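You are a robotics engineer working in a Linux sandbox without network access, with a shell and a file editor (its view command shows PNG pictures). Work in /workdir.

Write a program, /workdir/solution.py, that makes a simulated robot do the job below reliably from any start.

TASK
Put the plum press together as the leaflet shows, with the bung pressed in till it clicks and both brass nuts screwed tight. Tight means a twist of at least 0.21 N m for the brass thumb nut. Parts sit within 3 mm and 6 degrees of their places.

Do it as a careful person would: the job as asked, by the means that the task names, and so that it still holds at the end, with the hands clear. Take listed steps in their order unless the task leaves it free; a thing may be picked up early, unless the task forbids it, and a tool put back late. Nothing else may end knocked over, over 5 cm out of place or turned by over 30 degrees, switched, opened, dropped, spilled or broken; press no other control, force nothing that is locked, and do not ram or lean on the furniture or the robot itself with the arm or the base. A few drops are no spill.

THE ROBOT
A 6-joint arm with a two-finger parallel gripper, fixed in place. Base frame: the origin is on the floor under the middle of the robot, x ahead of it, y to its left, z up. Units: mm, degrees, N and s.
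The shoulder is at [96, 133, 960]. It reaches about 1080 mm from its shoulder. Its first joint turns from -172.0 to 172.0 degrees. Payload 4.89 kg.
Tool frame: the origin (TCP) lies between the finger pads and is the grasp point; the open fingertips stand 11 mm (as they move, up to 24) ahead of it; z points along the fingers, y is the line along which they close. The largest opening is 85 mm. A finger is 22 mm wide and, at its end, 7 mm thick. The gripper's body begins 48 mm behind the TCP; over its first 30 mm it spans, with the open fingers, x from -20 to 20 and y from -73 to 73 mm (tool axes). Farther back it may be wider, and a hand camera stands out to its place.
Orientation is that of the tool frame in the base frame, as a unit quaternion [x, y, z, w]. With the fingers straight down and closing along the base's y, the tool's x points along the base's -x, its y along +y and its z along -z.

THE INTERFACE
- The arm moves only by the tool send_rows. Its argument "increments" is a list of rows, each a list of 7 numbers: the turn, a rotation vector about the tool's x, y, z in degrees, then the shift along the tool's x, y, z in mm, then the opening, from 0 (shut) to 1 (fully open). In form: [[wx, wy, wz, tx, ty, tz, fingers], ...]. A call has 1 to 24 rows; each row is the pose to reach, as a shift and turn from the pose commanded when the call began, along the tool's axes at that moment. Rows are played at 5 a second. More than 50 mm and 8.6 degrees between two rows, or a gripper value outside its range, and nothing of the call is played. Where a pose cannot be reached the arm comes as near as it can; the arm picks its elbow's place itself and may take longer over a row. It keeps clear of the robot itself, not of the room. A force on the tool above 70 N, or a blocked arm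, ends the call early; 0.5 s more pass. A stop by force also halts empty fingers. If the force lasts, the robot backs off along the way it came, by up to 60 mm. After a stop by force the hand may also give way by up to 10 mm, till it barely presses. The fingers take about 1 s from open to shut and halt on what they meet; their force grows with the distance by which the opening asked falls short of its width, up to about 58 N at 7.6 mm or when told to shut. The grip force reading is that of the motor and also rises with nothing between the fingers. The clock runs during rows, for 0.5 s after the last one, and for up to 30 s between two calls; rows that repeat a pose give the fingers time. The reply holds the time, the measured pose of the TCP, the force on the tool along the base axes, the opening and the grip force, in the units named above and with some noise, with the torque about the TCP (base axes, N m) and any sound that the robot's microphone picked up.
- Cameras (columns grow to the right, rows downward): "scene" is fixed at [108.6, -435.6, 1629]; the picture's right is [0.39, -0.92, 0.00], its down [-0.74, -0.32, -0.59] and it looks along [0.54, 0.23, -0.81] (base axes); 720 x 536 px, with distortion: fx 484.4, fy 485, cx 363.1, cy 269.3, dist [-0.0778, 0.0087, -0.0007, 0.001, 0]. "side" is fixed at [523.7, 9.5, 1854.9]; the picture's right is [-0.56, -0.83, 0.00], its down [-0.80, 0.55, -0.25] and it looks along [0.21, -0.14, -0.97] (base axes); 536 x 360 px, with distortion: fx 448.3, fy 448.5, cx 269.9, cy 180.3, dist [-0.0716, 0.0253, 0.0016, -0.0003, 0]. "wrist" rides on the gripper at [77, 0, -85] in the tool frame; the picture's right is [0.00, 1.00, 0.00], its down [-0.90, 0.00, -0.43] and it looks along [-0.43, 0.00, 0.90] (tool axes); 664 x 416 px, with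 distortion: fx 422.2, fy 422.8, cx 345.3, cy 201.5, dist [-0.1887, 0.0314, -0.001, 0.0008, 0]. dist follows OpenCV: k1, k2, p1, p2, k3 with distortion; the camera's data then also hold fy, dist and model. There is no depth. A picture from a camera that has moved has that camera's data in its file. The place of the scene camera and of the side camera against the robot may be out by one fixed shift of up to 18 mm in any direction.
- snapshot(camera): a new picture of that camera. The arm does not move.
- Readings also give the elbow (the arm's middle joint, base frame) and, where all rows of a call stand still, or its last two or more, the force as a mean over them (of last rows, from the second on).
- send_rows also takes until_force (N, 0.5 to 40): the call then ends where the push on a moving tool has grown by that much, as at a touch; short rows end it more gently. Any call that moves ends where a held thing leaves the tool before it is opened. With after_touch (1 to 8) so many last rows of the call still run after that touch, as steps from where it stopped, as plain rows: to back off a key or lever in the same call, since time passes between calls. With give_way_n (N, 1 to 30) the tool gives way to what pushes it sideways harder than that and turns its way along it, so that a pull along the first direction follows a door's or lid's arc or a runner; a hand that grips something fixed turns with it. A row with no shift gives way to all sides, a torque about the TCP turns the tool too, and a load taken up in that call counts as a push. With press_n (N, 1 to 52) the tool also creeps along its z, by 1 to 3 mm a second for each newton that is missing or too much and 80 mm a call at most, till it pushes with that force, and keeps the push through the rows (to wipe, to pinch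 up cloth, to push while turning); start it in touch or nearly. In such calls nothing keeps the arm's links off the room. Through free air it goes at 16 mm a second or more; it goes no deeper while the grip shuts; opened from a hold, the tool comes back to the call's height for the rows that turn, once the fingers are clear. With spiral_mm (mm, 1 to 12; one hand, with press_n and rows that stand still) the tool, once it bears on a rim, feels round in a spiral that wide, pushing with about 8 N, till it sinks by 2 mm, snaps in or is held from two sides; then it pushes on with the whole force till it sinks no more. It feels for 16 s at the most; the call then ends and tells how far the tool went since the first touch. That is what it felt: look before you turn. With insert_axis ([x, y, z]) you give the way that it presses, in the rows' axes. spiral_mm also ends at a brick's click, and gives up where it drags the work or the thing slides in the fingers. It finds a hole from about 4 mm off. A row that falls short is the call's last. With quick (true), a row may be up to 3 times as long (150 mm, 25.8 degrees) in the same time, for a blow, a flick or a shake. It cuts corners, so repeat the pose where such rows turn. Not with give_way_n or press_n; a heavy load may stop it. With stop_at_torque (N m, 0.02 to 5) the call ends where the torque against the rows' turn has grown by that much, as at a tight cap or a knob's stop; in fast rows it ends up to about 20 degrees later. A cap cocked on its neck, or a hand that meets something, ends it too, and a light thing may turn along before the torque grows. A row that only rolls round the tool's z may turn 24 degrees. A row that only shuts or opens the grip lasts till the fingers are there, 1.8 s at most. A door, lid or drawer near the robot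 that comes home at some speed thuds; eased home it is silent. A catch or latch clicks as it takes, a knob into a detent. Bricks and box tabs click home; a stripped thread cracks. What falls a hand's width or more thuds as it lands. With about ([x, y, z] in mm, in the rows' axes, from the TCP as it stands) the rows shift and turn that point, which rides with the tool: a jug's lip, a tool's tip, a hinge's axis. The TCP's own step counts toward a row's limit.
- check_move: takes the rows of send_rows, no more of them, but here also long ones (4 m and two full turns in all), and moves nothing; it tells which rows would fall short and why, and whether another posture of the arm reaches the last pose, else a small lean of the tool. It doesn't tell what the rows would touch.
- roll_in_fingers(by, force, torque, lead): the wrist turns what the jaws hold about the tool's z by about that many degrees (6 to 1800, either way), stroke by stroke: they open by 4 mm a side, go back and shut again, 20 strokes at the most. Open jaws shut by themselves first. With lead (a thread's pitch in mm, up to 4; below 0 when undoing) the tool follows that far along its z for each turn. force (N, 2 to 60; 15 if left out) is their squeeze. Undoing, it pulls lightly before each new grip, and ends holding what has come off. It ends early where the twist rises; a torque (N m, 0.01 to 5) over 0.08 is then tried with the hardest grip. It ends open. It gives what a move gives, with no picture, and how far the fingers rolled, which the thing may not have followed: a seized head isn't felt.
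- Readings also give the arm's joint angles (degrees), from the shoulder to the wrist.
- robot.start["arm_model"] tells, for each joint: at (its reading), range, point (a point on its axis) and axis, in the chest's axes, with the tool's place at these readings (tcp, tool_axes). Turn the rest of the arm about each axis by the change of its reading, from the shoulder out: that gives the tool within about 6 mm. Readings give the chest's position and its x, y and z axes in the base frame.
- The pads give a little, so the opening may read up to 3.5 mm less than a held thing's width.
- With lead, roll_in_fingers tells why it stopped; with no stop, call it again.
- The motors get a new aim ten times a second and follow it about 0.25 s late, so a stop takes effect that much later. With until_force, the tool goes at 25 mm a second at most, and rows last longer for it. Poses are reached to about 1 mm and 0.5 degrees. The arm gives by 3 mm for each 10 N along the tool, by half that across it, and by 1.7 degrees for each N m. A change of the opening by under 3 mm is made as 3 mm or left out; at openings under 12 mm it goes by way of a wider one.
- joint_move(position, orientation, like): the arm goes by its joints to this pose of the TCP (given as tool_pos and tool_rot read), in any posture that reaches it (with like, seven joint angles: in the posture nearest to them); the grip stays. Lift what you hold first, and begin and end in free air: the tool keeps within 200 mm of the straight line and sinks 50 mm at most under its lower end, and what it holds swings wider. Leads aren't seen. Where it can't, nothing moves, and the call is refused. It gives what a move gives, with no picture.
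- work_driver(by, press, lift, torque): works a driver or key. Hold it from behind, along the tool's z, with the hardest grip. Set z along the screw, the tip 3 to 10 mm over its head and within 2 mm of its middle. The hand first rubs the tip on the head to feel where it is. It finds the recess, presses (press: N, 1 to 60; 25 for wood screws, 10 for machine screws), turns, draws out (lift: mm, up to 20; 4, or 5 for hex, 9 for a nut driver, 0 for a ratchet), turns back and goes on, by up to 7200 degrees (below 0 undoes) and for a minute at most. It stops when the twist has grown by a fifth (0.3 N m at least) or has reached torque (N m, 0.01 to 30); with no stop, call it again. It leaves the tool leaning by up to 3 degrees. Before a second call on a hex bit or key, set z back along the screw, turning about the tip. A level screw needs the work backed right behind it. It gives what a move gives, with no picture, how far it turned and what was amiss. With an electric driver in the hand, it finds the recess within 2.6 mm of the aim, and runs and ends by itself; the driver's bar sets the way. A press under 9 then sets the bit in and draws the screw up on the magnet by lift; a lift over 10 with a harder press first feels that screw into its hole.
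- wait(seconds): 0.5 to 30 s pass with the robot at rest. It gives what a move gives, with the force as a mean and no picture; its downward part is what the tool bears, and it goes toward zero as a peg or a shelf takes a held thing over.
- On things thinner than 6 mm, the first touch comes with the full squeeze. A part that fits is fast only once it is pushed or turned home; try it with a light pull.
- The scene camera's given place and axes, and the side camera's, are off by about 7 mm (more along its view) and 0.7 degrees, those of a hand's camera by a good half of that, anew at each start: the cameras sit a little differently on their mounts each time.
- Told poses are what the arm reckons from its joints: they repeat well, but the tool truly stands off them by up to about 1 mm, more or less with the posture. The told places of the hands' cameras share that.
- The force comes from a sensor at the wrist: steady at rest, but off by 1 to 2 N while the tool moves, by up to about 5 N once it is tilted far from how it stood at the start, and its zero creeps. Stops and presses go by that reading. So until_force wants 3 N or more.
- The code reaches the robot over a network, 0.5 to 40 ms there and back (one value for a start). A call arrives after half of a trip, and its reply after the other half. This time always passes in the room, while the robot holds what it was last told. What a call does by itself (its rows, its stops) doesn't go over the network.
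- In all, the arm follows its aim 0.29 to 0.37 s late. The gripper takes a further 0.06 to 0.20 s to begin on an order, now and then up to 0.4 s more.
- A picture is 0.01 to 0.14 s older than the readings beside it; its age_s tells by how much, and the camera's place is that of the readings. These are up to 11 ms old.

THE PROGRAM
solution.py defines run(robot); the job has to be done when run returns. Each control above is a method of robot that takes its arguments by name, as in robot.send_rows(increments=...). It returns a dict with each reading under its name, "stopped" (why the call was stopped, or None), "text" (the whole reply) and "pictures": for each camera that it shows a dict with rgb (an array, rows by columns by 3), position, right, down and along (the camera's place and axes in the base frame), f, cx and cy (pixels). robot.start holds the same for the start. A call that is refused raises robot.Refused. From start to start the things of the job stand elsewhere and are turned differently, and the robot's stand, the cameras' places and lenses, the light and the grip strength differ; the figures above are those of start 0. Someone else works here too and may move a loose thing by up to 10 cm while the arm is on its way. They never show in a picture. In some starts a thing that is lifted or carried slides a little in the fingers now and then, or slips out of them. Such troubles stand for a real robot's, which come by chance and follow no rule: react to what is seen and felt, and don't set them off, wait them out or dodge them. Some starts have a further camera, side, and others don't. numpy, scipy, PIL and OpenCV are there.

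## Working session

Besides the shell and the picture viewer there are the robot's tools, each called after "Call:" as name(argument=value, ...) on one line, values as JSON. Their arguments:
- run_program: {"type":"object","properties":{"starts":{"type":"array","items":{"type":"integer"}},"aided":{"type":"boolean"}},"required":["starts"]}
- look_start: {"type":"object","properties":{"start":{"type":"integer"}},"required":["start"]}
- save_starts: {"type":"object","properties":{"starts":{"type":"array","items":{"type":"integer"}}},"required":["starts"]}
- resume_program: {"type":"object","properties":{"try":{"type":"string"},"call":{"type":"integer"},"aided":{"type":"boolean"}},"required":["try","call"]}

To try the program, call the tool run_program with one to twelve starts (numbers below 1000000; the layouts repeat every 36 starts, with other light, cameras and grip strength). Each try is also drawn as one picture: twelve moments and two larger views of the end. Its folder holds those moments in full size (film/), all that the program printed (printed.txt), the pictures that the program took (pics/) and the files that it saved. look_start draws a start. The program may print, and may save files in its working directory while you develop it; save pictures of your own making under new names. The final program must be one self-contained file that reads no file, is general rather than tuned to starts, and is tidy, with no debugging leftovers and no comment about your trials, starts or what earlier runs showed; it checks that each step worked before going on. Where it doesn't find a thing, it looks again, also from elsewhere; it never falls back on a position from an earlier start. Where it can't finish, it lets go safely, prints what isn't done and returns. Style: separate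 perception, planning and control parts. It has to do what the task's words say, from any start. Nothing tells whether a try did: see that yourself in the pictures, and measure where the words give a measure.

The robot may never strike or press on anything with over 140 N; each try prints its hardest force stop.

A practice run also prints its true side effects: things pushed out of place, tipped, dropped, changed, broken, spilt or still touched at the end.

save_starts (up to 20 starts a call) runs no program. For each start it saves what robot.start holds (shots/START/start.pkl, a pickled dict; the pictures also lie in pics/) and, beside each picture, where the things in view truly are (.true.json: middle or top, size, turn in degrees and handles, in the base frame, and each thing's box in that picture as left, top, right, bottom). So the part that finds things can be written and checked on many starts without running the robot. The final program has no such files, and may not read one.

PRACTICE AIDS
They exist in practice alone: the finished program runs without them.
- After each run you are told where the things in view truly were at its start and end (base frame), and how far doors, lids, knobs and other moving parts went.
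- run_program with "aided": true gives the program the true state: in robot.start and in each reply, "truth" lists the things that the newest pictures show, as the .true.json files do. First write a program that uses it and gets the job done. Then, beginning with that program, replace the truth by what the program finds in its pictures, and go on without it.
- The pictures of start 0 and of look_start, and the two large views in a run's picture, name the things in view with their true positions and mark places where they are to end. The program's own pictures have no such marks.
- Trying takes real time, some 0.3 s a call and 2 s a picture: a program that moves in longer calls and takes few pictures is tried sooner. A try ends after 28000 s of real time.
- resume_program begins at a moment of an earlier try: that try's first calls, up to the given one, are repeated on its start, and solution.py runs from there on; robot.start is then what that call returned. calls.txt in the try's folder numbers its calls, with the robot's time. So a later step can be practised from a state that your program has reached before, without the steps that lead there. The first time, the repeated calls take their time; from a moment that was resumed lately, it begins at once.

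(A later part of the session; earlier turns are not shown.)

```bash
cd /workdir; cat src/30_vision.py
```

```text
# ======================================================================
# Perception: pictures, and fitting a shape's edges to them
# ======================================================================


GRADIENT_UNIT = np.float32(1e-4)


class View:
    """One picture with its lens and the pose of its camera (x right, y down, z along)."""

    def __init__(self, picture, camera=None):
        self.rgb = np.ascontiguousarray(picture["rgb"])
        self.told = pose(picture["position"], Rotation.from_matrix(
            np.column_stack([picture["right"], picture["down"], picture["along"]])).as_matrix())
        self.camera = self.told if camera is None else camera
        self.focal = np.array([picture["f"], picture.get("fy", picture["f"])])
        self.centre = np.array([picture["cx"], picture["cy"]])
        self.dist = np.array(picture.get("dist", np.zeros(5)), float)
        self.size = np.array(self.rgb.shape[1::-1])
        self.tool, self.spread = None, {}
        self.hidden = np.zeros(self.rgb.shape[:2], np.uint8)

    def ride(self, tool, mount, width):
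        """Take this as the wrist camera's picture, with the fingers in it."""
        self.tool, self.camera = tool, tool @ mount
        for low, high in gripper_boxes(width)[:12]:
            corners = np.stack(np.meshgrid(*np.linspace(low, high, 3).T), -1).reshape(-1, 3)
            outline = cv2.convexHull(np.round(self.project(apply(tool, corners))).astype(np.int32))
            cv2.fillConvexPoly(self.hidden, outline, 1)
        self.hidden = cv2.dilate(self.hidden, np.ones((5, 5), np.uint8))

    def hide(self, shape):
        """Leave out the pixels that this shape takes up."""
        for triangle in np.round(self.project(shape.triangles)).astype(np.int32):
            cv2.fillConvexPoly(self.hidden, triangle, 1)

    @property
    def eye(self):
        return self.camera[:3, 3]

    def project(self, points):
        local = (np.asarray(points, float) - self.eye) @ self.camera[:3, :3]
        x, y = np.moveaxis(np.clip(local[..., :2] / np.maximum(local[..., 2:], 1.0), -1.3, 1.3), -1, 0)
        k1, k2, p1, p2, k3 = self.dist
        r2 = x * x + y * y
        radial = 1 + r2 * (k1 + r2 * (k2 + r2 * k3))
        return self.centre + self.focal * np.stack([x * radial + 2 * p1 * x * y + p2 * (r2 + 2 * x * x),
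                                                    y * radial + p1 * (r2 + 2 * y * y) + 2 * p2 * x * y], -1)

    def rays(self, pixels):
        matrix = np.array([[self.focal[0], 0, self.centre[0]], [0, self.focal[1], self.centre[1]], [0, 0, 1]])
        flat = cv2.undistortPoints(np.asarray(pixels, float).reshape(-1, 1, 2), matrix, self.dist)[:, 0]
        return unit(np.column_stack([flat, np.ones(len(flat))])) @ self.camera[:3, :3].T

    def on_level(self, pixels, z):
        rays = self.rays(pixels)
        return self.eye + rays * ((z - self.eye[2]) / np.minimum(rays[:, 2], -1e-3))[:, None]

    def shows(self, pixels, margin=3):
        """Which pixels lie in the picture and clear of the robot's own fingers."""
        inside = np.all((pixels > margin) & (pixels < self.size - 1 - margin), axis=-1)
        column, row = np.moveaxis(np.clip(pixels, 0, self.size - 1).astype(int), -1, 0)
        return inside & (self.hidden[row, column] == 0)

    @cached_property
    def gradients(self):
        """Column and row gradients of brightness and of two colour contrasts, even in light and shade."""
        tone = np.log(self.rgb.astype(np.float32) + 40.0)
        light = cv2.GaussianBlur(tone.mean(axis=2), (0, 0), 0.7)
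        colour = cv2.GaussianBlur(np.dstack([tone[..., 0] - tone[..., 1], tone[..., 1] - tone[..., 2]]), (0, 0), 1.0)
        planes = np.dstack([light, 1.2 * colour])
        return [(cv2.Scharr(planes, cv2.CV_32F, dx, dy) / (32 * GRADIENT_UNIT)).astype(np.int16) for dx, dy in ((1, 0), (0, 1))]

    @cached_property
    def grain(self):
        """The size of a gradient that is mere noise."""
        return float(np.percentile(np.linalg.norm(self.gradients[0][::3, ::3], axis=2), 40)) * GRADIENT_UNIT + 0.001

    @cached_property
    def edge_maps(self):
        """For each of eight directions, how strong an edge runs by each pixel."""
        gx, gy = (g * GRADIENT_UNIT for g in self.gradients)
        maps = []
        for c, s, _ in np.float32([heading(22.5 * k) for k in range(8)]):
            across, along = np.linalg.norm(gx * c + gy * s, axis=2), np.linalg.norm(gx * s - gy * c, axis=2)
            clear = np.maximum(across - 1.5 * along - self.grain, 0)
            maps.append(np.round(127 * clear / (clear + 4 * self.grain + 0.03)))
        return np.array(maps, np.uint8)

    def spread_edges(self, tolerance):
        """The edge maps, smeared over this many pixels and with even clutter taken out."""
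        if tolerance not in self.spread:
            patch = cv2.getStructuringElement(cv2.MORPH_ELLIPSE, (2 * tolerance - 1,) * 2)
            near = [cv2.GaussianBlur(cv2.dilate(m, patch), (0, 0), tolerance / 2) for m in self.edge_maps]
            self.spread = {tolerance: np.array([m - 0.5 * cv2.blur(m, (8 * tolerance,) * 2) for m in near], np.int8)}
        return self.spread[tolerance]

    @cached_property
    def tints(self):
        """Loose masks of the kit's colours."""
        tone = np.log(cv2.GaussianBlur(self.rgb, (0, 0), 1.0).astype(np.float32) + 8.0)
        rosy, warm, light = tone[..., 0] - tone[..., 1], tone[..., 1] - tone[..., 2], tone.mean(axis=2)
        light = light - np.percentile(light[self.hidden == 0], 70)
        around = cv2.medianBlur(np.ascontiguousarray(self.rgb[..., 0]), 101)
        glare = (self.rgb[..., 1] > 245) & (around < 235)
        return {"red": (rosy > 0.6) & (warm < 0.6 * rosy),
                "brass": (warm > 0.62) & (rosy < 0.5 * warm + 0.05) | glare,
                "beech": (rosy > 0.2) & (rosy < 0.7) & (warm > 0.3) & (warm < 1.1),
                "black": (tone[..., 0] < np.log(around + 8.0) - 0.3) & (rosy + warm < 0.55),
                "walnut": (light < -0.1) & (rosy > 0.05) & (rosy < 0.5) & (warm > 0.1),
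                "paper": (light > -0.6) & (np.abs(rosy) < 0.25) & (np.abs(warm) < 0.25),
                "steel": np.ones(light.shape, bool)}

    def tinted(self, tint, points, radius=0):
        """For each point: 1 if the picture has that colour there or within radius pixels, 0 if not, nan if unseen."""
        mask = cv2.dilate(self.tints[tint].astype(np.uint8), np.ones((2 * radius + 1,) * 2, np.uint8))
        pixels = self.project(points)
        column, row = np.clip(np.round(pixels), 0, self.size - 1).astype(int).T
        return np.where(self.shows(pixels), mask[row, column], np.nan)


def sample(image, pixels):
    pixels = np.asarray(pixels, np.float32)
    return cv2.remap(image, pixels[..., 0], pixels[..., 1], cv2.INTER_LINEAR, borderMode=cv2.BORDER_REPLICATE)


def blocked(points, eye, triangles):
    """Which points have one of the triangles between them and the eye."""
    if not len(triangles) or not len(points):
        return np.zeros(len(points), bool)
    a, b, c = np.moveaxis(triangles - eye, 1, 0)
    volume = np.sum(a * np.cross(b, c), axis=1)
    front = volume < -1e-6
    a, b, c, volume = a[front], b[front], c[front], volume[front, None]
    sides = np.float32([(np.cross(p, q) / volume).T for p, q in ((b, c), (c, a), (a, b))])
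    hits = []
    for rays in np.array_split(np.float32(points - eye), len(points) // 200 + 1):
        u, v, w = rays @ sides
        hits.append(np.any((u >= 0) & (v >= 0) & (w >= 0) & (u + v + w > 1.004), axis=1))
    return np.concatenate(hits)


def outline(shape, eye, spacing):
    """Points on the shape's edges as seen from the eye, this angle apart, with their directions and outsides."""
    a, b, n1, n2 = np.moveaxis(shape.edges, 1, 0)
    toward = unit(eye - (a + b) / 2)
    f1, f2 = np.sum(n1 * toward, axis=1), np.sum(n2 * toward, axis=1)
    crease = (np.sum(n1 * n2, axis=1) < 0.5) & (np.maximum(f1, f2) > 0.05)
    index = np.flatnonzero(crease | (f1 * f2 < 0))
    lengths = np.linalg.norm(unit(a[index] - eye) - unit(b[index] - eye), axis=1)
    ends = np.concatenate([[0], np.cumsum(lengths)])
    marks = np.arange(spacing / 2, ends[-1], spacing)
    which = np.searchsorted(ends, marks) - 1
    share, index = (marks - ends[which]) / lengths[which], index[which]
    points = a[index] + share[:, None] * (b - a)[index]
    lifted = points + 0.3 * unit(n1 + n2)[index]
    keep = ~blocked(lifted, eye, shape.triangles)
    return points[keep], unit(b - a)[index[keep]], lifted[keep]


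def visible_edges(shape, T, view, cover=None, spacing=3.0):
    """Points (in the shape's frame) on the edges that the view should show, with their directions."""
    points, directions, lifted = outline(shape, apply(inverse(T), view.eye), spacing / view.focal[0])
    keep = view.shows(view.project(apply(T, points)))
    if cover is not None:
        keep[keep] = ~blocked(apply(T, lifted[keep]), view.eye, cover.triangles)
    return points[keep], directions[keep]


def edge_frames(view, points, directions):
    """Pixels of edge points (base frame), and the edges' normals in the picture."""
    pixels = view.project(points)
    along = unit(view.project(points + 0.1 * directions) - pixels)
    return pixels, np.stack([-along[..., 1], along[..., 0]], -1)


def edge_profiles(view, pixels, normals, offsets):
    """How strongly an edge of the right direction shows at these offsets along the normals."""
    along = np.stack([normals[:, 1], -normals[:, 0]], -1)
    spots = pixels[:, None] + offsets[None, :, None] * normals[:, None]
    gx, gy = (sum(sample(g, spots + k * along[:, None]) * GRADIENT_UNIT for k in (-1.2, 0, 1.2)) / 3 for g in view.gradients)
    nx, ny = normals[:, 0, None, None], normals[:, 1, None, None]
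    return np.linalg.norm(gx * nx + gy * ny, axis=2), np.linalg.norm(gx * ny - gy * nx, axis=2)


def find_edges(view, pixels, normals, reach):
    """For each point, the offset (pixels) to the likeliest edge within reach, and a weight from 0 to 1."""
    step = 0.5 if reach < 6 else 1.0
    offsets = np.arange(-np.ceil(reach + 1), np.ceil(reach + 1) + 0.01, step)
    across, along = edge_profiles(view, pixels, normals, offsets)
    inner = across[:, 1:-1]
    clear = np.maximum(inner - 1.5 * along[:, 1:-1] - view.grain, 0)
    weight = clear / (clear + 4 * view.grain + 0.01) * ((inner >= across[:, :-2]) & (inner > across[:, 2:]))
    best = np.argmax(weight * np.exp(-1.0 * (offsets[1:-1] / reach) ** 2), axis=1)
    rows = np.arange(len(best))
    low, top, high = (across[rows, best + k] for k in range(3))
    fine = 0.5 * (low - high) / np.minimum(low - 2 * top + high, -1e-9)
    return offsets[best + 1] + step * np.clip(fine, -0.5, 0.5), weight[rows, best]


@dataclass
class Match:
    """Model edge points, how their pixels move with them, and how far off the picture's edges lie."""
    points: np.ndarray
    slopes: np.ndarray
    offsets: np.ndarray
    weights: np.ndarray

    def levers(self, T):
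        """How the pixels move with a twist of the points in the frame T."""
        slopes = self.slopes @ T[:3, :3]
        return np.hstack([slopes, np.radians(np.cross(apply(inverse(T), self.points), slopes))])


def match_edges(points, directions, T, view, reach):
    points, directions = apply(T, points), directions @ T[:3, :3].T
    if not len(points):
        return Match(points, points, np.zeros(0), np.zeros(0))
    pixels, normals = edge_frames(view, points, directions)
    slopes = np.column_stack([np.sum((view.project(points + 0.1 * axis) - pixels) * normals, axis=1) / 0.1
                              for axis in np.eye(3)])
    return Match(points, slopes, *find_edges(view, pixels, normals, reach))


def robust_step(levers, offsets, weights, reach, slack, so_far):
    """The step that brings most points onto their edges. slack is each unknown's spread; 0 holds it."""
    stiffness = 1.0 / np.maximum(slack, 1e-5) ** 2
    step = np.zeros(len(stiffness))
    for scale in (0.7, 0.5, 0.35, 0.3, 0.3):
        w = weights / (1 + ((offsets - levers @ step) / (scale * reach)) ** 2) ** 2
        step = np.linalg.solve(levers.T @ (levers * w[:, None]) + np.diag(stiffness),
                               levers.T @ (w * offsets) - stiffness * so_far)
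    return step


@dataclass
class Fit:
    pose: np.ndarray
    score: float
    count: int

    @property
    def merit(self):
        return self.score * self.count / (self.count + 60)


def fit(shape, guess, views, slack, cover=None, reaches=(8, 5, 3, 2, 1.5), spacing=3.0):
    """Move the shape from the guess till its edges lie on those of the pictures.

    slack is how far it may be off along (mm) and about (degrees) its own axes. The score is the share
    of its visible edges that the pictures confirm.
    """
    T, so_far, slack = guess, np.zeros(6), np.asarray(slack, float)
    edges, edges_at, score, count = None, None, 0.0, 0
    for reach in reaches if views else ():
        if edges is None or max(gap(T, edges_at)) > 1.5:
            edges, edges_at = [visible_edges(shape, T, view, cover, spacing) for view in views], T
        matches = [match_edges(*seen, T, view, reach) for seen, view in zip(edges, views)]
        levers = np.concatenate([m.levers(T) for m in matches])
        offsets, weights = (np.concatenate([getattr(m, name) for m in matches]) for name in ("offsets", "weights"))
        count = len(offsets)
        if count < 8:
            return Fit(T, 0.0, count)
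        step = robust_step(levers, offsets, weights, reach, slack, so_far)
        T, so_far = T @ twist(step), so_far + step
        score = float(np.mean(weights * np.exp(-(1.5 * (offsets - levers @ step) / reach) ** 2)))
    return Fit(T, score, count)


def refit(shape, T, views, about, slack, cover=None, reaches=(9, 6, 4, 2.5)):
    """A fit whose slack is given along and about the axes of another frame."""
    local = inverse(about) @ T
    found = fit(shape.at(local), about, views, slack, cover, reaches)
    return Fit(found.pose @ local, found.score, found.count)


def calibrate(shape, guess, views, mount, reaches):
    """Find the pose of a level thing and the wrist camera's mount together, from views all round."""
    T = guess
    slack = np.concatenate([[30, 30, 30, 0, 0, 10], [8, 8, 8, 1, 1, 1], np.full(3 * len(views), 0.05)])
    so_far = np.zeros(len(slack))
    for reach in reaches:
        levers, offsets, weights = [], [], []
        for k, view in enumerate(views):
            own = slice(12 + 3 * k, 15 + 3 * k)
            view.camera = moved(view.tool, so_far[own]) @ mount
            match = match_edges(*visible_edges(shape, T, view), T, view, reach)
            block = np.zeros((len(match.points), len(slack)))
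            block[:, :6], block[:, 6:12], block[:, own] = match.levers(T), -match.levers(view.camera), -match.slopes
            levers.append(block)
            offsets.append(match.offsets)
            weights.append(match.weights)
        levers, offsets, weights = map(np.concatenate, (levers, offsets, weights))
        step = robust_step(levers, offsets, weights, reach, slack, so_far)
        T, mount, so_far = T @ twist(step[:6]), mount @ twist(step[6:12]), so_far + step
    for view in views:
        view.camera = view.tool @ mount
    score = float(np.mean(weights * np.exp(-(offsets - levers @ step) ** 2)))
    return Fit(T, score, len(offsets)), mount


def colour_match(shape, tint, T, views, cover):
    """How well the patch of a colour agrees with the shape's silhouette, from 0 to 1."""
    middle, triangles = apply(T, shape.middle), apply(T, shape.triangles)
    grid = disc((0, 0), 1.4 * shape.radius, shape.radius / 7)
    both, either = 0.0, 20.0
    for view in views:
        points = apply(frame(middle, middle - view.eye, view.camera[:3, 0]), np.column_stack([grid, np.zeros(len(grid))]))
        coloured = view.tinted(tint, points)
        seen = np.isfinite(coloured) & ~blocked(points, view.eye, cover.triangles if cover else ())
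        inside = blocked(2 * points[seen] - view.eye, view.eye, triangles)
        both += np.sum(inside & (coloured[seen] > 0))
        either += np.sum(inside | (coloured[seen] > 0))
    return both / either


def colour_share(shape, tint, T, views, cover):
    """How much of the shape's visible surface has the colour in the pictures."""
    points = apply(T, shape.middle + 0.85 * (shape.sketch - shape.middle))
    coloured = np.concatenate([view.tinted(tint, points[~blocked(points, view.eye, cover.triangles if cover else ())])
                               for view in views])
    return np.nansum(coloured) / max(np.isfinite(coloured).sum(), 1)


@lru_cache(maxsize=None)
def sparse_outline(shape, direction):
    """A few dozen edge points of the shape as seen from this rounded direction."""
    points, directions, _ = outline(shape, shape.middle + 420 * unit(direction), shape.radius / 12000)
    chosen = np.unique(np.linspace(0, len(points) - 1, 56).astype(int))
    return points[chosen], directions[chosen]


def edge_support(shape, rotation, places, views, tolerance):
    """How well the pictures' edges fit the shape, turned so, at each of these nearby places."""
    total, count = np.zeros(len(places)), np.full(len(places), 25.0)
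    T = pose(places.mean(axis=0), rotation)
    for view in views:
        toward = unit(apply(inverse(T), view.eye) - shape.middle)
        points, directions = (p @ rotation.T for p in sparse_outline(shape, tuple(np.round(toward * 6))))
        normals = edge_frames(view, points + T[:3, 3], directions)[1]
        bins = np.round(np.degrees(np.arctan2(normals[:, 1], normals[:, 0])) / 22.5).astype(int) % 8
        pixels = view.project(places[:, None] + points)
        column, row = np.moveaxis(np.clip(np.round(pixels), 0, view.size - 1).astype(int), -1, 0)
        shown = view.shows(pixels)
        total += np.sum(view.spread_edges(tolerance)[bins, row, column] * shown, axis=1)
        count += shown.sum(axis=1)
    return total / count


def search(shape, spots, rotations, views, ground, tolerance, keep):
    """The likeliest poses of the shape, lying on the ground with its middle over one of the spots."""
    found = []
    tiles = np.unique(np.floor(spots / 110), axis=0, return_inverse=True)[1].ravel()
    for tile in np.unique(tiles):
        middles = spots[tiles == tile]
        near = [view for view in views if view.shows(view.project([*middles.mean(axis=0), ground(middles[0])]), -120)]
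        for rotation in rotations:
            origins = middles - (rotation @ shape.middle)[:2]
            feet = shape.feet @ rotation.T
            places = np.column_stack([origins, np.max(ground(origins[:, None] + feet[:, :2]) - feet[:, 2], axis=1)])
            scores = edge_support(shape, rotation, places, near, tolerance)
            found += [(scores[k], pose(places[k], rotation)) for k in np.argsort(-scores)[:3]]
    best = []
    for _, T in sorted(found, key=lambda item: -item[0])[:40 * keep]:
        alike = [B for B in best if np.linalg.norm(apply(B, shape.middle) - apply(T, shape.middle)) < 12]
        if len(alike) < 4 and all(gap(B, T)[1] > 20 for B in alike):
            best.append(T)
    return best[:keep]
```

```bash
cd /workdir; cat src/40_scene.py src/50_reach.py src/55_room.py
```

```text
# ======================================================================
# Perception: the things on the table
# ======================================================================


PERCHES = (115, 250)


@dataclass(eq=False)
class Thing:
    kind: Kind
    pose: np.ndarray
    fitted: bool = False

    @property
    def middle(self):
        return apply(self.pose, self.kind.shape.middle)

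    @property
    def marks(self):
        return apply(self.pose, self.kind.shape.feet)


def rotations(kind, lies, step):
    """The kind's rotations at these attitudes, so close that its points move by about step mm between them."""
    found = []
    for pitch, roll in lies:
        R = turn(EY, pitch) @ turn(EX, roll)
        span = kind.period if pitch == roll == 0 else 360
        arm = kind.shape.radius * (1 if kind.period else np.sin(np.radians(pitch)))
        count = max(1, int(np.radians(span) * arm / step))
        found += [(turn(UP, span * k / count) @ R)[:3, :3] for k in range(count)]
    return found


def jolted(shape, T):
    """Poses a little way off T in every direction, to shake a fit out of a false match."""
    sizes = np.repeat([min(shape.radius / 4, 12), 7], 3)
    return [T @ pose(shape.middle) @ twist(step) @ pose(-shape.middle) for step in (*np.diag(sizes), *np.diag(-sizes))]


def ranked(fits):
    return sorted(fits, key=lambda found: -found.merit)


def agree(kind, A, B):
    """Whether two poses of a part are as good as the same."""
    distance, angle = gap(A @ pose(kind.shape.middle), B @ pose(kind.shape.middle))
    return distance < 2.2 and (angle if kind.period else angle_between(A[:3, 2], B[:3, 2])) < 4.5


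def levelled(kind, T):
    """The same pose of a round thing, with its y axis level."""
    return T if kind.period or not 2 < tilt_of(T) < 178 else frame(T[:3, 3], T[:3, 2], -UP)


class Scene:
    """All that has been found, and the ground that it stands on."""

    def __init__(self):
        self.things = []

    @property
    def pan(self):
        return self.all(Pan)[0]

    def all(self, *kinds):
        return [thing for thing in self.things if thing.kind in kinds]

    def add(self, kind, T):
        self.things.append(Thing(kind, levelled(kind, T)))
        return self.things[-1]

    def assembly(self):
        """The pan with what is fitted to it, in the pan's frame."""
        parts = [thing.kind.shape.at(inverse(self.pan.pose) @ thing.pose) for thing in self.things if thing.fitted]
        return join([PAN] + parts)

    def move_pan(self, T):
        motion, self.pan.pose = T @ inverse(self.pan.pose), T
        for thing in self.things:
            if thing.fitted:
                thing.pose = motion @ thing.pose

    def check_pan(self, views, guess, reaches=(9, 6, 4, 2.5)):
        others = [thing.kind.shape.at(thing.pose) for thing in self.things if not thing.fitted and thing.kind is not Pan]
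        return fit(self.assembly(), guess, views, (3, 3, 0, 0, 0, 2), join(others) if others else None, reaches, 4.0)

    def level(self, xy, inset=0.0):
        """The height of the table or the board at these points."""
        height = np.full(np.shape(xy)[:-1], TABLE)
        for board in self.all(Rack, Tray):
            local = (xy - board.pose[:2, 3]) @ board.pose[:2, :2]
            half = board.kind.shape.triangles.max(axis=(0, 1))[:2]
            height[np.all(np.abs(local) < half - inset, axis=-1)] = TABLE + BOARD_TOP
        return height

    def ground(self, xy):
        """The same, with the pan as something that a part may lie on."""
        height = self.level(xy)
        for pan, (radius, top) in product(self.all(Pan), ((70, SLOT_TOP), (36, SLOT_FLOOR))):
            height[np.linalg.norm(xy - pan.pose[:2, 3], axis=-1) < radius] = TABLE + top
        return height

    def tops(self, ceiling):
        """Like ground, but with all things up to this height over the table as something to lie on."""
        def cells(xy):
            return tuple(np.moveaxis(np.clip(np.asarray(xy) / 4 + 400, 0, 799).astype(int), -1, 0))

        points = np.concatenate([apply(thing.pose, thing.kind.shape.cloud) for thing in self.all(Pan, Tray, *PLACES)])
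        points, heights = points[points[:, 2] < TABLE + ceiling], np.zeros((800, 800), np.float32)
        np.maximum.at(heights, cells(points[:, :2]), points[:, 2])
        return lambda xy: np.maximum(heights[cells(xy)], self.level(xy))

    def sockets(self, kind):
        """The poses in which a part of the kind is held by a board."""
        return [board.pose @ T for holder, T in HOLDERS.get(kind, ()) for board in self.all(holder)]

    def open_places(self, kind):
        """The poses in the press that still wait for a part of the kind."""
        taken = [thing.middle for thing in self.all(kind) if thing.fitted]
        return [T for T in (self.pan.pose @ place for place in PLACES[kind])
                if all(np.linalg.norm(apply(T, kind.shape.middle) - middle) > 14 for middle in taken)]

    def hollows(self, kind, centre, radius):
        """The sockets and open places near a point: a falling part may drop into one."""
        places = [raised(T, kind.proud - 2.5) for T in self.open_places(kind)]
        return [T for T in self.sockets(kind) + places if np.linalg.norm((T[:3, 3] - centre)[:2]) < radius]

    def is_sunk(self, kind, T):
        """Whether the pose lies deeper in the table or a board than a part can."""
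        feet = apply(T, kind.shape.feet)
        socketed = any(np.linalg.norm((S[:3, 3] - apply(T, kind.shape.middle))[:2]) < 20 for S in self.sockets(kind))
        return np.max((TABLE if socketed else self.level(feet[:, :2], 4.0)) - feet[:, 2]) > 2.5

    def cover(self, place, radius, but=None):
        """The shapes round a place that may hide what is there."""
        near = [thing.kind.shape.at(raised(thing.pose, -1.2)) for thing in self.things if thing is not but
                and np.linalg.norm((thing.middle - place)[:2]) < radius + thing.kind.shape.radius + 120]
        return join(near) if near else None

    def is_taken(self, kind, T):
        """Whether something else has been found in that very place."""
        points = apply(T, kind.shape.sketch)
        near = [apply(thing.pose, thing.kind.shape.cloud) for thing in self.things
                if np.linalg.norm(thing.middle - points.mean(axis=0)) < thing.kind.shape.radius + kind.shape.radius]
        near = np.concatenate([np.zeros((1, 3)), *near])
        near = near[near[:, 2] > self.level(near[:, :2]) + 2]
        return len(near) > 0 and np.mean(cKDTree(near, balanced_tree=False).query(points)[0] < 3) > 0.45

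    def likely_poses(self, kind, views, spots, ground, turns, step, keep):
        """Rough poses of the kind on the ground at those of the spots that have its colour, and the pictures' scale."""
        marks = np.column_stack([spots, ground(spots) + min(kind.shape.middle[2], 20) + 8])
        scale = np.mean([view.focal[0] / np.linalg.norm(view.eye - marks.mean(axis=0)) for view in views])
        halo = int(scale * min(0.5 * kind.shape.radius, 25))
        shown = np.array([view.tinted(kind.tint, marks, halo) for view in views])
        spots = spots[np.nansum(shown, axis=0) > 0.45 * np.isfinite(shown).sum(axis=0)]
        return search(kind.shape, spots, turns, views, ground, int(max(3, round(0.62 * step * scale))), keep), scale

    def candidates(self, kind, views, spots, step, guesses=(), keep=12, fallen=False):
        """Fits of the kind round the guesses and the spots, the best first. What has fallen may lie on anything."""
        if not views:
            return []
        shape, lies = kind.shape, kind.rests + kind.falls * fallen
        turns, lower = rotations(kind, lies, 1.3 * step), self.ground
        starts, scale = self.likely_poses(kind, views, spots, lower, turns, step, keep)
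        for ground in map(self.tops, PERCHES * fallen):
            under = spots[:, None] + disc((0, 0), 0.8 * shape.radius, shape.radius / 5)
            perched = spots[np.max(ground(under) - lower(under), axis=1) > 6]
            if len(perched):
                starts += self.likely_poses(kind, views, perched, ground, turns, step, keep // 2)[0]
            lower = ground
        slack = (10, 10, 0, 0, 0, 10) if len(lies) == 1 else (5, 5, 5, 15, 15, 15 if kind.period else 0)
        tolerance = max(3, round(0.62 * step * scale))
        reaches = (2.5 * tolerance, 1.6 * tolerance, tolerance, 3, 2, max(1.5, scale))

        def fit_from(T):
            cover = self.cover(T[:3, 3], shape.radius)
            found = fit(shape, T, views, slack, cover, reaches, 3 + shape.radius / 80)
            if kind in (Nut, Bung):
                found.score *= 0.3 + colour_match(shape, kind.tint, found.pose, views, cover)
            if kind is Stave:
                found.score *= min(colour_share(shape, kind.tint, found.pose, views, cover) / 0.85, 1)
            if kind in PLACES and self.is_sunk(kind, found.pose):
                found.score *= 0.75
            return found

        fits = ranked(map(fit_from, [*guesses, *starts]))
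        while fallen and fits and fits[0].score > 0.5 * kind.score:
            best = fits[0]
            fits = ranked([*fits, *map(fit_from, jolted(shape, best.pose))])
            if fits[0].merit < 1.05 * best.merit:
                break
        return fits

    def loaded_board(self, kind, views):
        """The best fit of a board, with what it carries, beside the pan."""
        spots = disc(self.pan.middle, 430, 13)
        for thing in self.all(Pan, Rack, Tray):
            spots = spots[np.linalg.norm(spots - thing.pose[:2, 3], axis=1) > (170 if thing.kind is Pan else 220)]
        shape = join([kind.shape] + [part.shape.at(T) for part, T in BOARD_LOADS[kind]])
        return max((fit(shape, found.pose @ turn(UP, yaw), views, (5, 5, 0, 0, 0, 3), reaches=(5, 3, 2, 1.5), spacing=5)
                    for found in self.candidates(kind, views, spots, 13)[:8]
                    for yaw in range(0, 360, kind.period)), key=lambda found: found.merit, default=Fit(None, 0, 0))

    def follow_board(self, board, views):
        """If the views show a board to have moved, it is entered anew, with what rides on it."""
        kind, before = board.kind, board.pose
        known = self.check(board, views, (2, 2, 0, 0, 0, 1))
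        if known.count < 300 or known.score > 1.4 * kind.score:
            return
        self.things.remove(board)
        fits = self.candidates(kind, views, disc(board.middle, 130, 8), 8)
        self.things.append(board)
        if fits and fits[0].score > max(kind.score, 1.3 * known.score):
            turned = yaw_of(inverse(before) @ fits[0].pose)
            board.pose = fits[0].pose @ turn(UP, wrap(turned, kind.period) - turned)
            half = kind.shape.triangles.max(axis=(0, 1))[:2]
            for thing in self.all(*PLACES):
                if not thing.fitted and np.all(np.abs(apply(inverse(before), thing.middle)[:2]) < half):
                    thing.pose = board.pose @ inverse(before) @ thing.pose

    def check(self, thing, views, slack=(2, 2, 0.2, 0.3, 0.3, 3), cover=None):
        """A fit of a known thing that may have slid a little."""
        covers = [shape for shape in (self.cover(thing.middle, thing.kind.shape.radius, thing), cover) if shape]
        return refit(thing.kind.shape, thing.pose, views, pose(thing.middle), slack, join(covers) if covers else None)


def held_pose(kind, in_tool, width, view, cover):
    """A fit of a part between the fingers, in the tool frame: it may have slid on the pads, or swung between them."""
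    pads = view.tool @ shift(z=finger_reach(width) - 8)
    T = inverse(pads) @ view.tool @ in_tool
    fits = []
    swings = [sign * angle for angle in (4, 9, 15, 23, 33, 45, 58, 72, 86) for sign in (-1, 1)]
    for swing, slide in [*product([0], (0, 4, 9, 14)), *product(swings, [0])]:
        start = pads @ turn(EY, swing) @ shift(z=slide) @ T
        fits.append(refit(kind.shape, start, [view], pads, (0.8, 0.3, 0.8, 0.8, 1.2, 1.2), cover, (14, 9, 6, 4, 3)))
    best = max(fits, key=lambda found: found.merit * (1.35 if found is fits[0] else 1))
    return Fit(inverse(view.tool) @ best.pose, best.score, best.count)
# ======================================================================
# Planning: what the arm can reach
# ======================================================================

SHOULDER = np.array([60.0, 0.0, 960.0])
UPPER_ARM, FOREARM, WRIST_OFFSET, WRIST_LINK, HAND_LENGTH = 425.0, 392.0, 134.0, 100.0, 242.0
MAX_STRETCH, MAX_ROLL = 813.0, 168.0


def dot(a, b):
    return np.sum(a * b, axis=-1)


def wrist_of(position, z):
    """The wrist's middle, the direction of its link, and the normal of the arm's plane."""
    wrist = position - HAND_LENGTH * z
    out = (wrist - SHOULDER) * [1, 1, 0]
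    aside = np.minimum(1.0, WRIST_OFFSET / np.linalg.norm(out, axis=-1, keepdims=True))
    left = np.sqrt(1 - aside ** 2) * np.cross(UP, unit(out)) + aside * unit(out)
    return wrist, unit(np.cross(left, z)), left


def posture(T):
    """How far upper arm and forearm stretch for these tool poses, and how far the hand is rolled."""
    x, y, z, position = np.moveaxis(T[..., :3, :], -1, 0)
    wrist, link, left = wrist_of(position, z)
    stretch = np.linalg.norm(wrist + WRIST_LINK * link - WRIST_OFFSET * left - SHOULDER, axis=-1)
    return stretch, np.degrees(np.arctan2(-dot(link, y), dot(link, x)))


def reachable(T):
    stretch, roll = posture(T)
    return (stretch > 260) & (stretch < MAX_STRETCH) & (np.abs(roll) < MAX_ROLL)


def effort(T):
    """A cost for leaning, stretching and rolling the hand; infinite out of reach."""
    stretch, roll = posture(T)
    lean = np.degrees(np.arccos(np.clip(-T[..., 2, 2], -1, 1)))
    cost = (lean / 32) ** 2 + (np.maximum(stretch - 780, 0) / 22) ** 2 + (roll / 200) ** 2
    return np.where((stretch > 260) & (stretch < MAX_STRETCH) & (np.abs(roll) < MAX_ROLL - 6) & (lean < 68), cost, np.inf)


def within_reach(T):
    """The pose, drawn in toward the shoulder as far as it takes to reach it."""
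    inward = unit((SHOULDER - T[:3, 3]) * [1, 1, 0])
    return next((P for P in (moved(T, inward * d) for d in range(0, 300, 10)) if posture(P)[0] < MAX_STRETCH - 5), T)


def rolled(position, z, roll):
    return frame(position, z, wrist_of(np.asarray(position, float), unit(z))[1]) @ turn(UP, roll)


def leg(A, B, step=45.0, swing=8.0):
    """Poses from A to B, the hand rolling the way that its joint allows."""
    roll_a, roll_b = posture(A)[1], posture(B)[1]

    def at(share):
        return rolled(A[:3, 3] + share * (B - A)[:3, 3], A[:3, 2] + share * (B - A)[:3, 2],
                      roll_a + share * (roll_b - roll_a))

    distance, angle = gap(A, B)
    if angle < 15:
        count = max(1, int(np.ceil(max(distance / step, angle / swing))))
        return [between(A, B, k / count) for k in range(1, count + 1)]
    fine = [at(share) for share in np.linspace(0, 1, 13)]
    count = int(np.ceil(max(distance / step, 12.3 * max(gap(a, b)[1] for a, b in zip(fine, fine[1:])) / swing)))
    return [at(k / count) for k in range(1, count)] + [B]


def pointing_down(position, yaw):
    return frame(position, -UP, heading(yaw))


def looking_at(target, yaw, pitch, distance):
    """The tool pose from which the wrist camera looks at the target along this bearing, pitch below the level."""
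    along = heading(yaw) * np.cos(np.radians(pitch)) - UP * np.sin(np.radians(pitch))
    return frame(np.asarray(target, float) - distance * along, along, heading(yaw + 90)) @ inverse(CAMERA_MOUNT)
# ======================================================================
# Planning: keeping clear of things
# ======================================================================

LINK_RADIUS = 52.0
ROUTE_CLEARANCE = 20.0


def box_distance(points, boxes):
    """The least distance of the points from the boxes, up to 30."""
    points = points[np.all((points > boxes[:, 0].min(axis=0) - 30) & (points < boxes[:, 1].max(axis=0) + 30), axis=1)]
    outside = np.maximum(np.maximum(boxes[:, 0] - points[:, None], points[:, None] - boxes[:, 1]), 0)
    return float(np.sqrt(np.min(dot(outside, outside), initial=900)))


def wrist_links(T):
    """The middles of balls that cover the arm's last links."""
    wrist, link, left = wrist_of(T[:3, 3], T[:3, 2])
    return np.array([wrist + WRIST_LINK * along * link - WRIST_OFFSET * across * left
                     for along, across in ((0, 0), (0.5, 0), (1, 0), (1, 0.5), (1, 1))])


class Room:
    """The table with some things on it, as obstacles."""

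    def __init__(self, things):
        self.things = list(things)
        self.coarse = self.tree([apply(thing.pose, thing.kind.shape.sketch) for thing in self.things])

    @staticmethod
    def tree(clouds):
        points = np.concatenate([[[0, 0, TABLE + 2]], *clouds])
        return cKDTree(points[points[:, 2] > TABLE + 1], balanced_tree=False)

    @cached_property
    def fine(self):
        return self.tree([apply(thing.pose, thing.kind.shape.cloud) for thing in self.things if thing.kind is not Leaflet])

    def clearance(self, T, width, load=None):
        """How far the hand, the wrist and the load (points in the tool frame) keep from everything."""
        boxes, links = gripper_boxes(width), wrist_links(T)
        least = min(box_distance(apply(inverse(T), self.coarse.data), boxes) - 2,
                    apply(T, box_corners(boxes))[..., 2].min() - TABLE,
                    min(self.coarse.query(links)[0].min(), links[:, 2].min() - TABLE) - LINK_RADIUS)
        if load is not None:
            points = apply(T, load)
            least = min(least, self.coarse.query(points, distance_upper_bound=30)[0].min() - 2, points[:, 2].min() - TABLE)
        return least

    def leeway(self, T, width):
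        """The same for the hand at work: exact for the fingertips, with a margin for the rest."""
        boxes, links = gripper_boxes(width), wrist_links(T)
        heights = apply(T, box_corners(boxes))[..., 2] - TABLE
        near = self.fine.data[self.fine.query_ball_point(apply(T, [0, 0, 5]), width / 2 + 36)]
        return min(box_distance(apply(inverse(T), near), boxes[:6]), heights[:6].min(), heights[6:].min() - 3,
                   box_distance(apply(inverse(T), self.coarse.data), boxes[6:]) - 3,
                   min(self.coarse.query(links)[0].min(), links[:, 2].min() - TABLE) - LINK_RADIUS - 3)

    def is_free(self, A, B, width, load, need):
        poses = leg(A, B, 18.0)
        return reachable(np.array(poses)).all() and all(self.clearance(T, width, load) > need for T in poses)

    def route(self, A, B, width, load=None):
        """Waypoints from A to B: straight, or up, across and down. None if there is no way."""
        if self.is_free(A, B, width, load, ROUTE_CLEARANCE):
            return [B]
        out_of_a, into_b = (min(self.clearance(T, width, load) - 3, 6) for T in (A, B))
        for height in np.arange(max(A[2, 3], B[2, 3]), TABLE + 450, 25):
            over_a, over_b = (within_reach(raised(T, height - T[2, 3])) for T in (A, B))
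            if (self.is_free(over_a, over_b, width, load, ROUTE_CLEARANCE)
                    and self.is_free(A, over_a, width, load, out_of_a) and self.is_free(over_b, B, width, load, into_b)):
                return [over_a, over_b, B]
        return None

    def rise_over(self, points):
        """How far these points must rise to be above all that stands round them."""
        tops = self.coarse.data[cKDTree(points[:, :2]).query(self.coarse.data[:, :2], distance_upper_bound=25)[0] < 25, 2]
        return float(np.max(tops, initial=TABLE) - points[:, 2].min())


def viewpoints(scene, marks, distance, count, start, but=None, seen_from=()):
    """Tool poses from which the wrist camera sees the marks well, from different sides, none far from the last."""
    target, room = marks.mean(axis=0), Room(scene.things)
    cover = scene.cover(target, 20, but)
    poses = np.array([looking_at(target, yaw, pitch, distance) for yaw in range(0, 360, 20) for pitch in (86, 72, 58, 44, 32)])
    poses = np.array([T for T in poses[np.isfinite(effort(poses))] if room.clearance(T, MAX_OPENING) > ROUTE_CLEARANCE + 5])
    if not len(poses):
        return []
    eyes = apply_each(poses, CAMERA_MOUNT[:3, 3])
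    hidden = [np.mean(blocked(marks, eye, cover.triangles)) if cover else 0.0 for eye in eyes]
    costs, sights = 0.6 * effort(poses) + 4 * np.array(hidden), unit(eyes - target)
    chosen, earlier = [], [unit(eye - target) for eye in seen_from]
    for _ in range(count):
        sameness = sum(3 * np.exp((sights @ sight - 1) / 0.13) for sight in earlier)
        travel = np.abs(posture(poses)[1] - posture((chosen or [start])[-1])[1]) / 200
        best = int(np.argmin(costs + sameness + travel))
        chosen.append(poses[best])
        earlier.append(sights[best])
    return chosen
```

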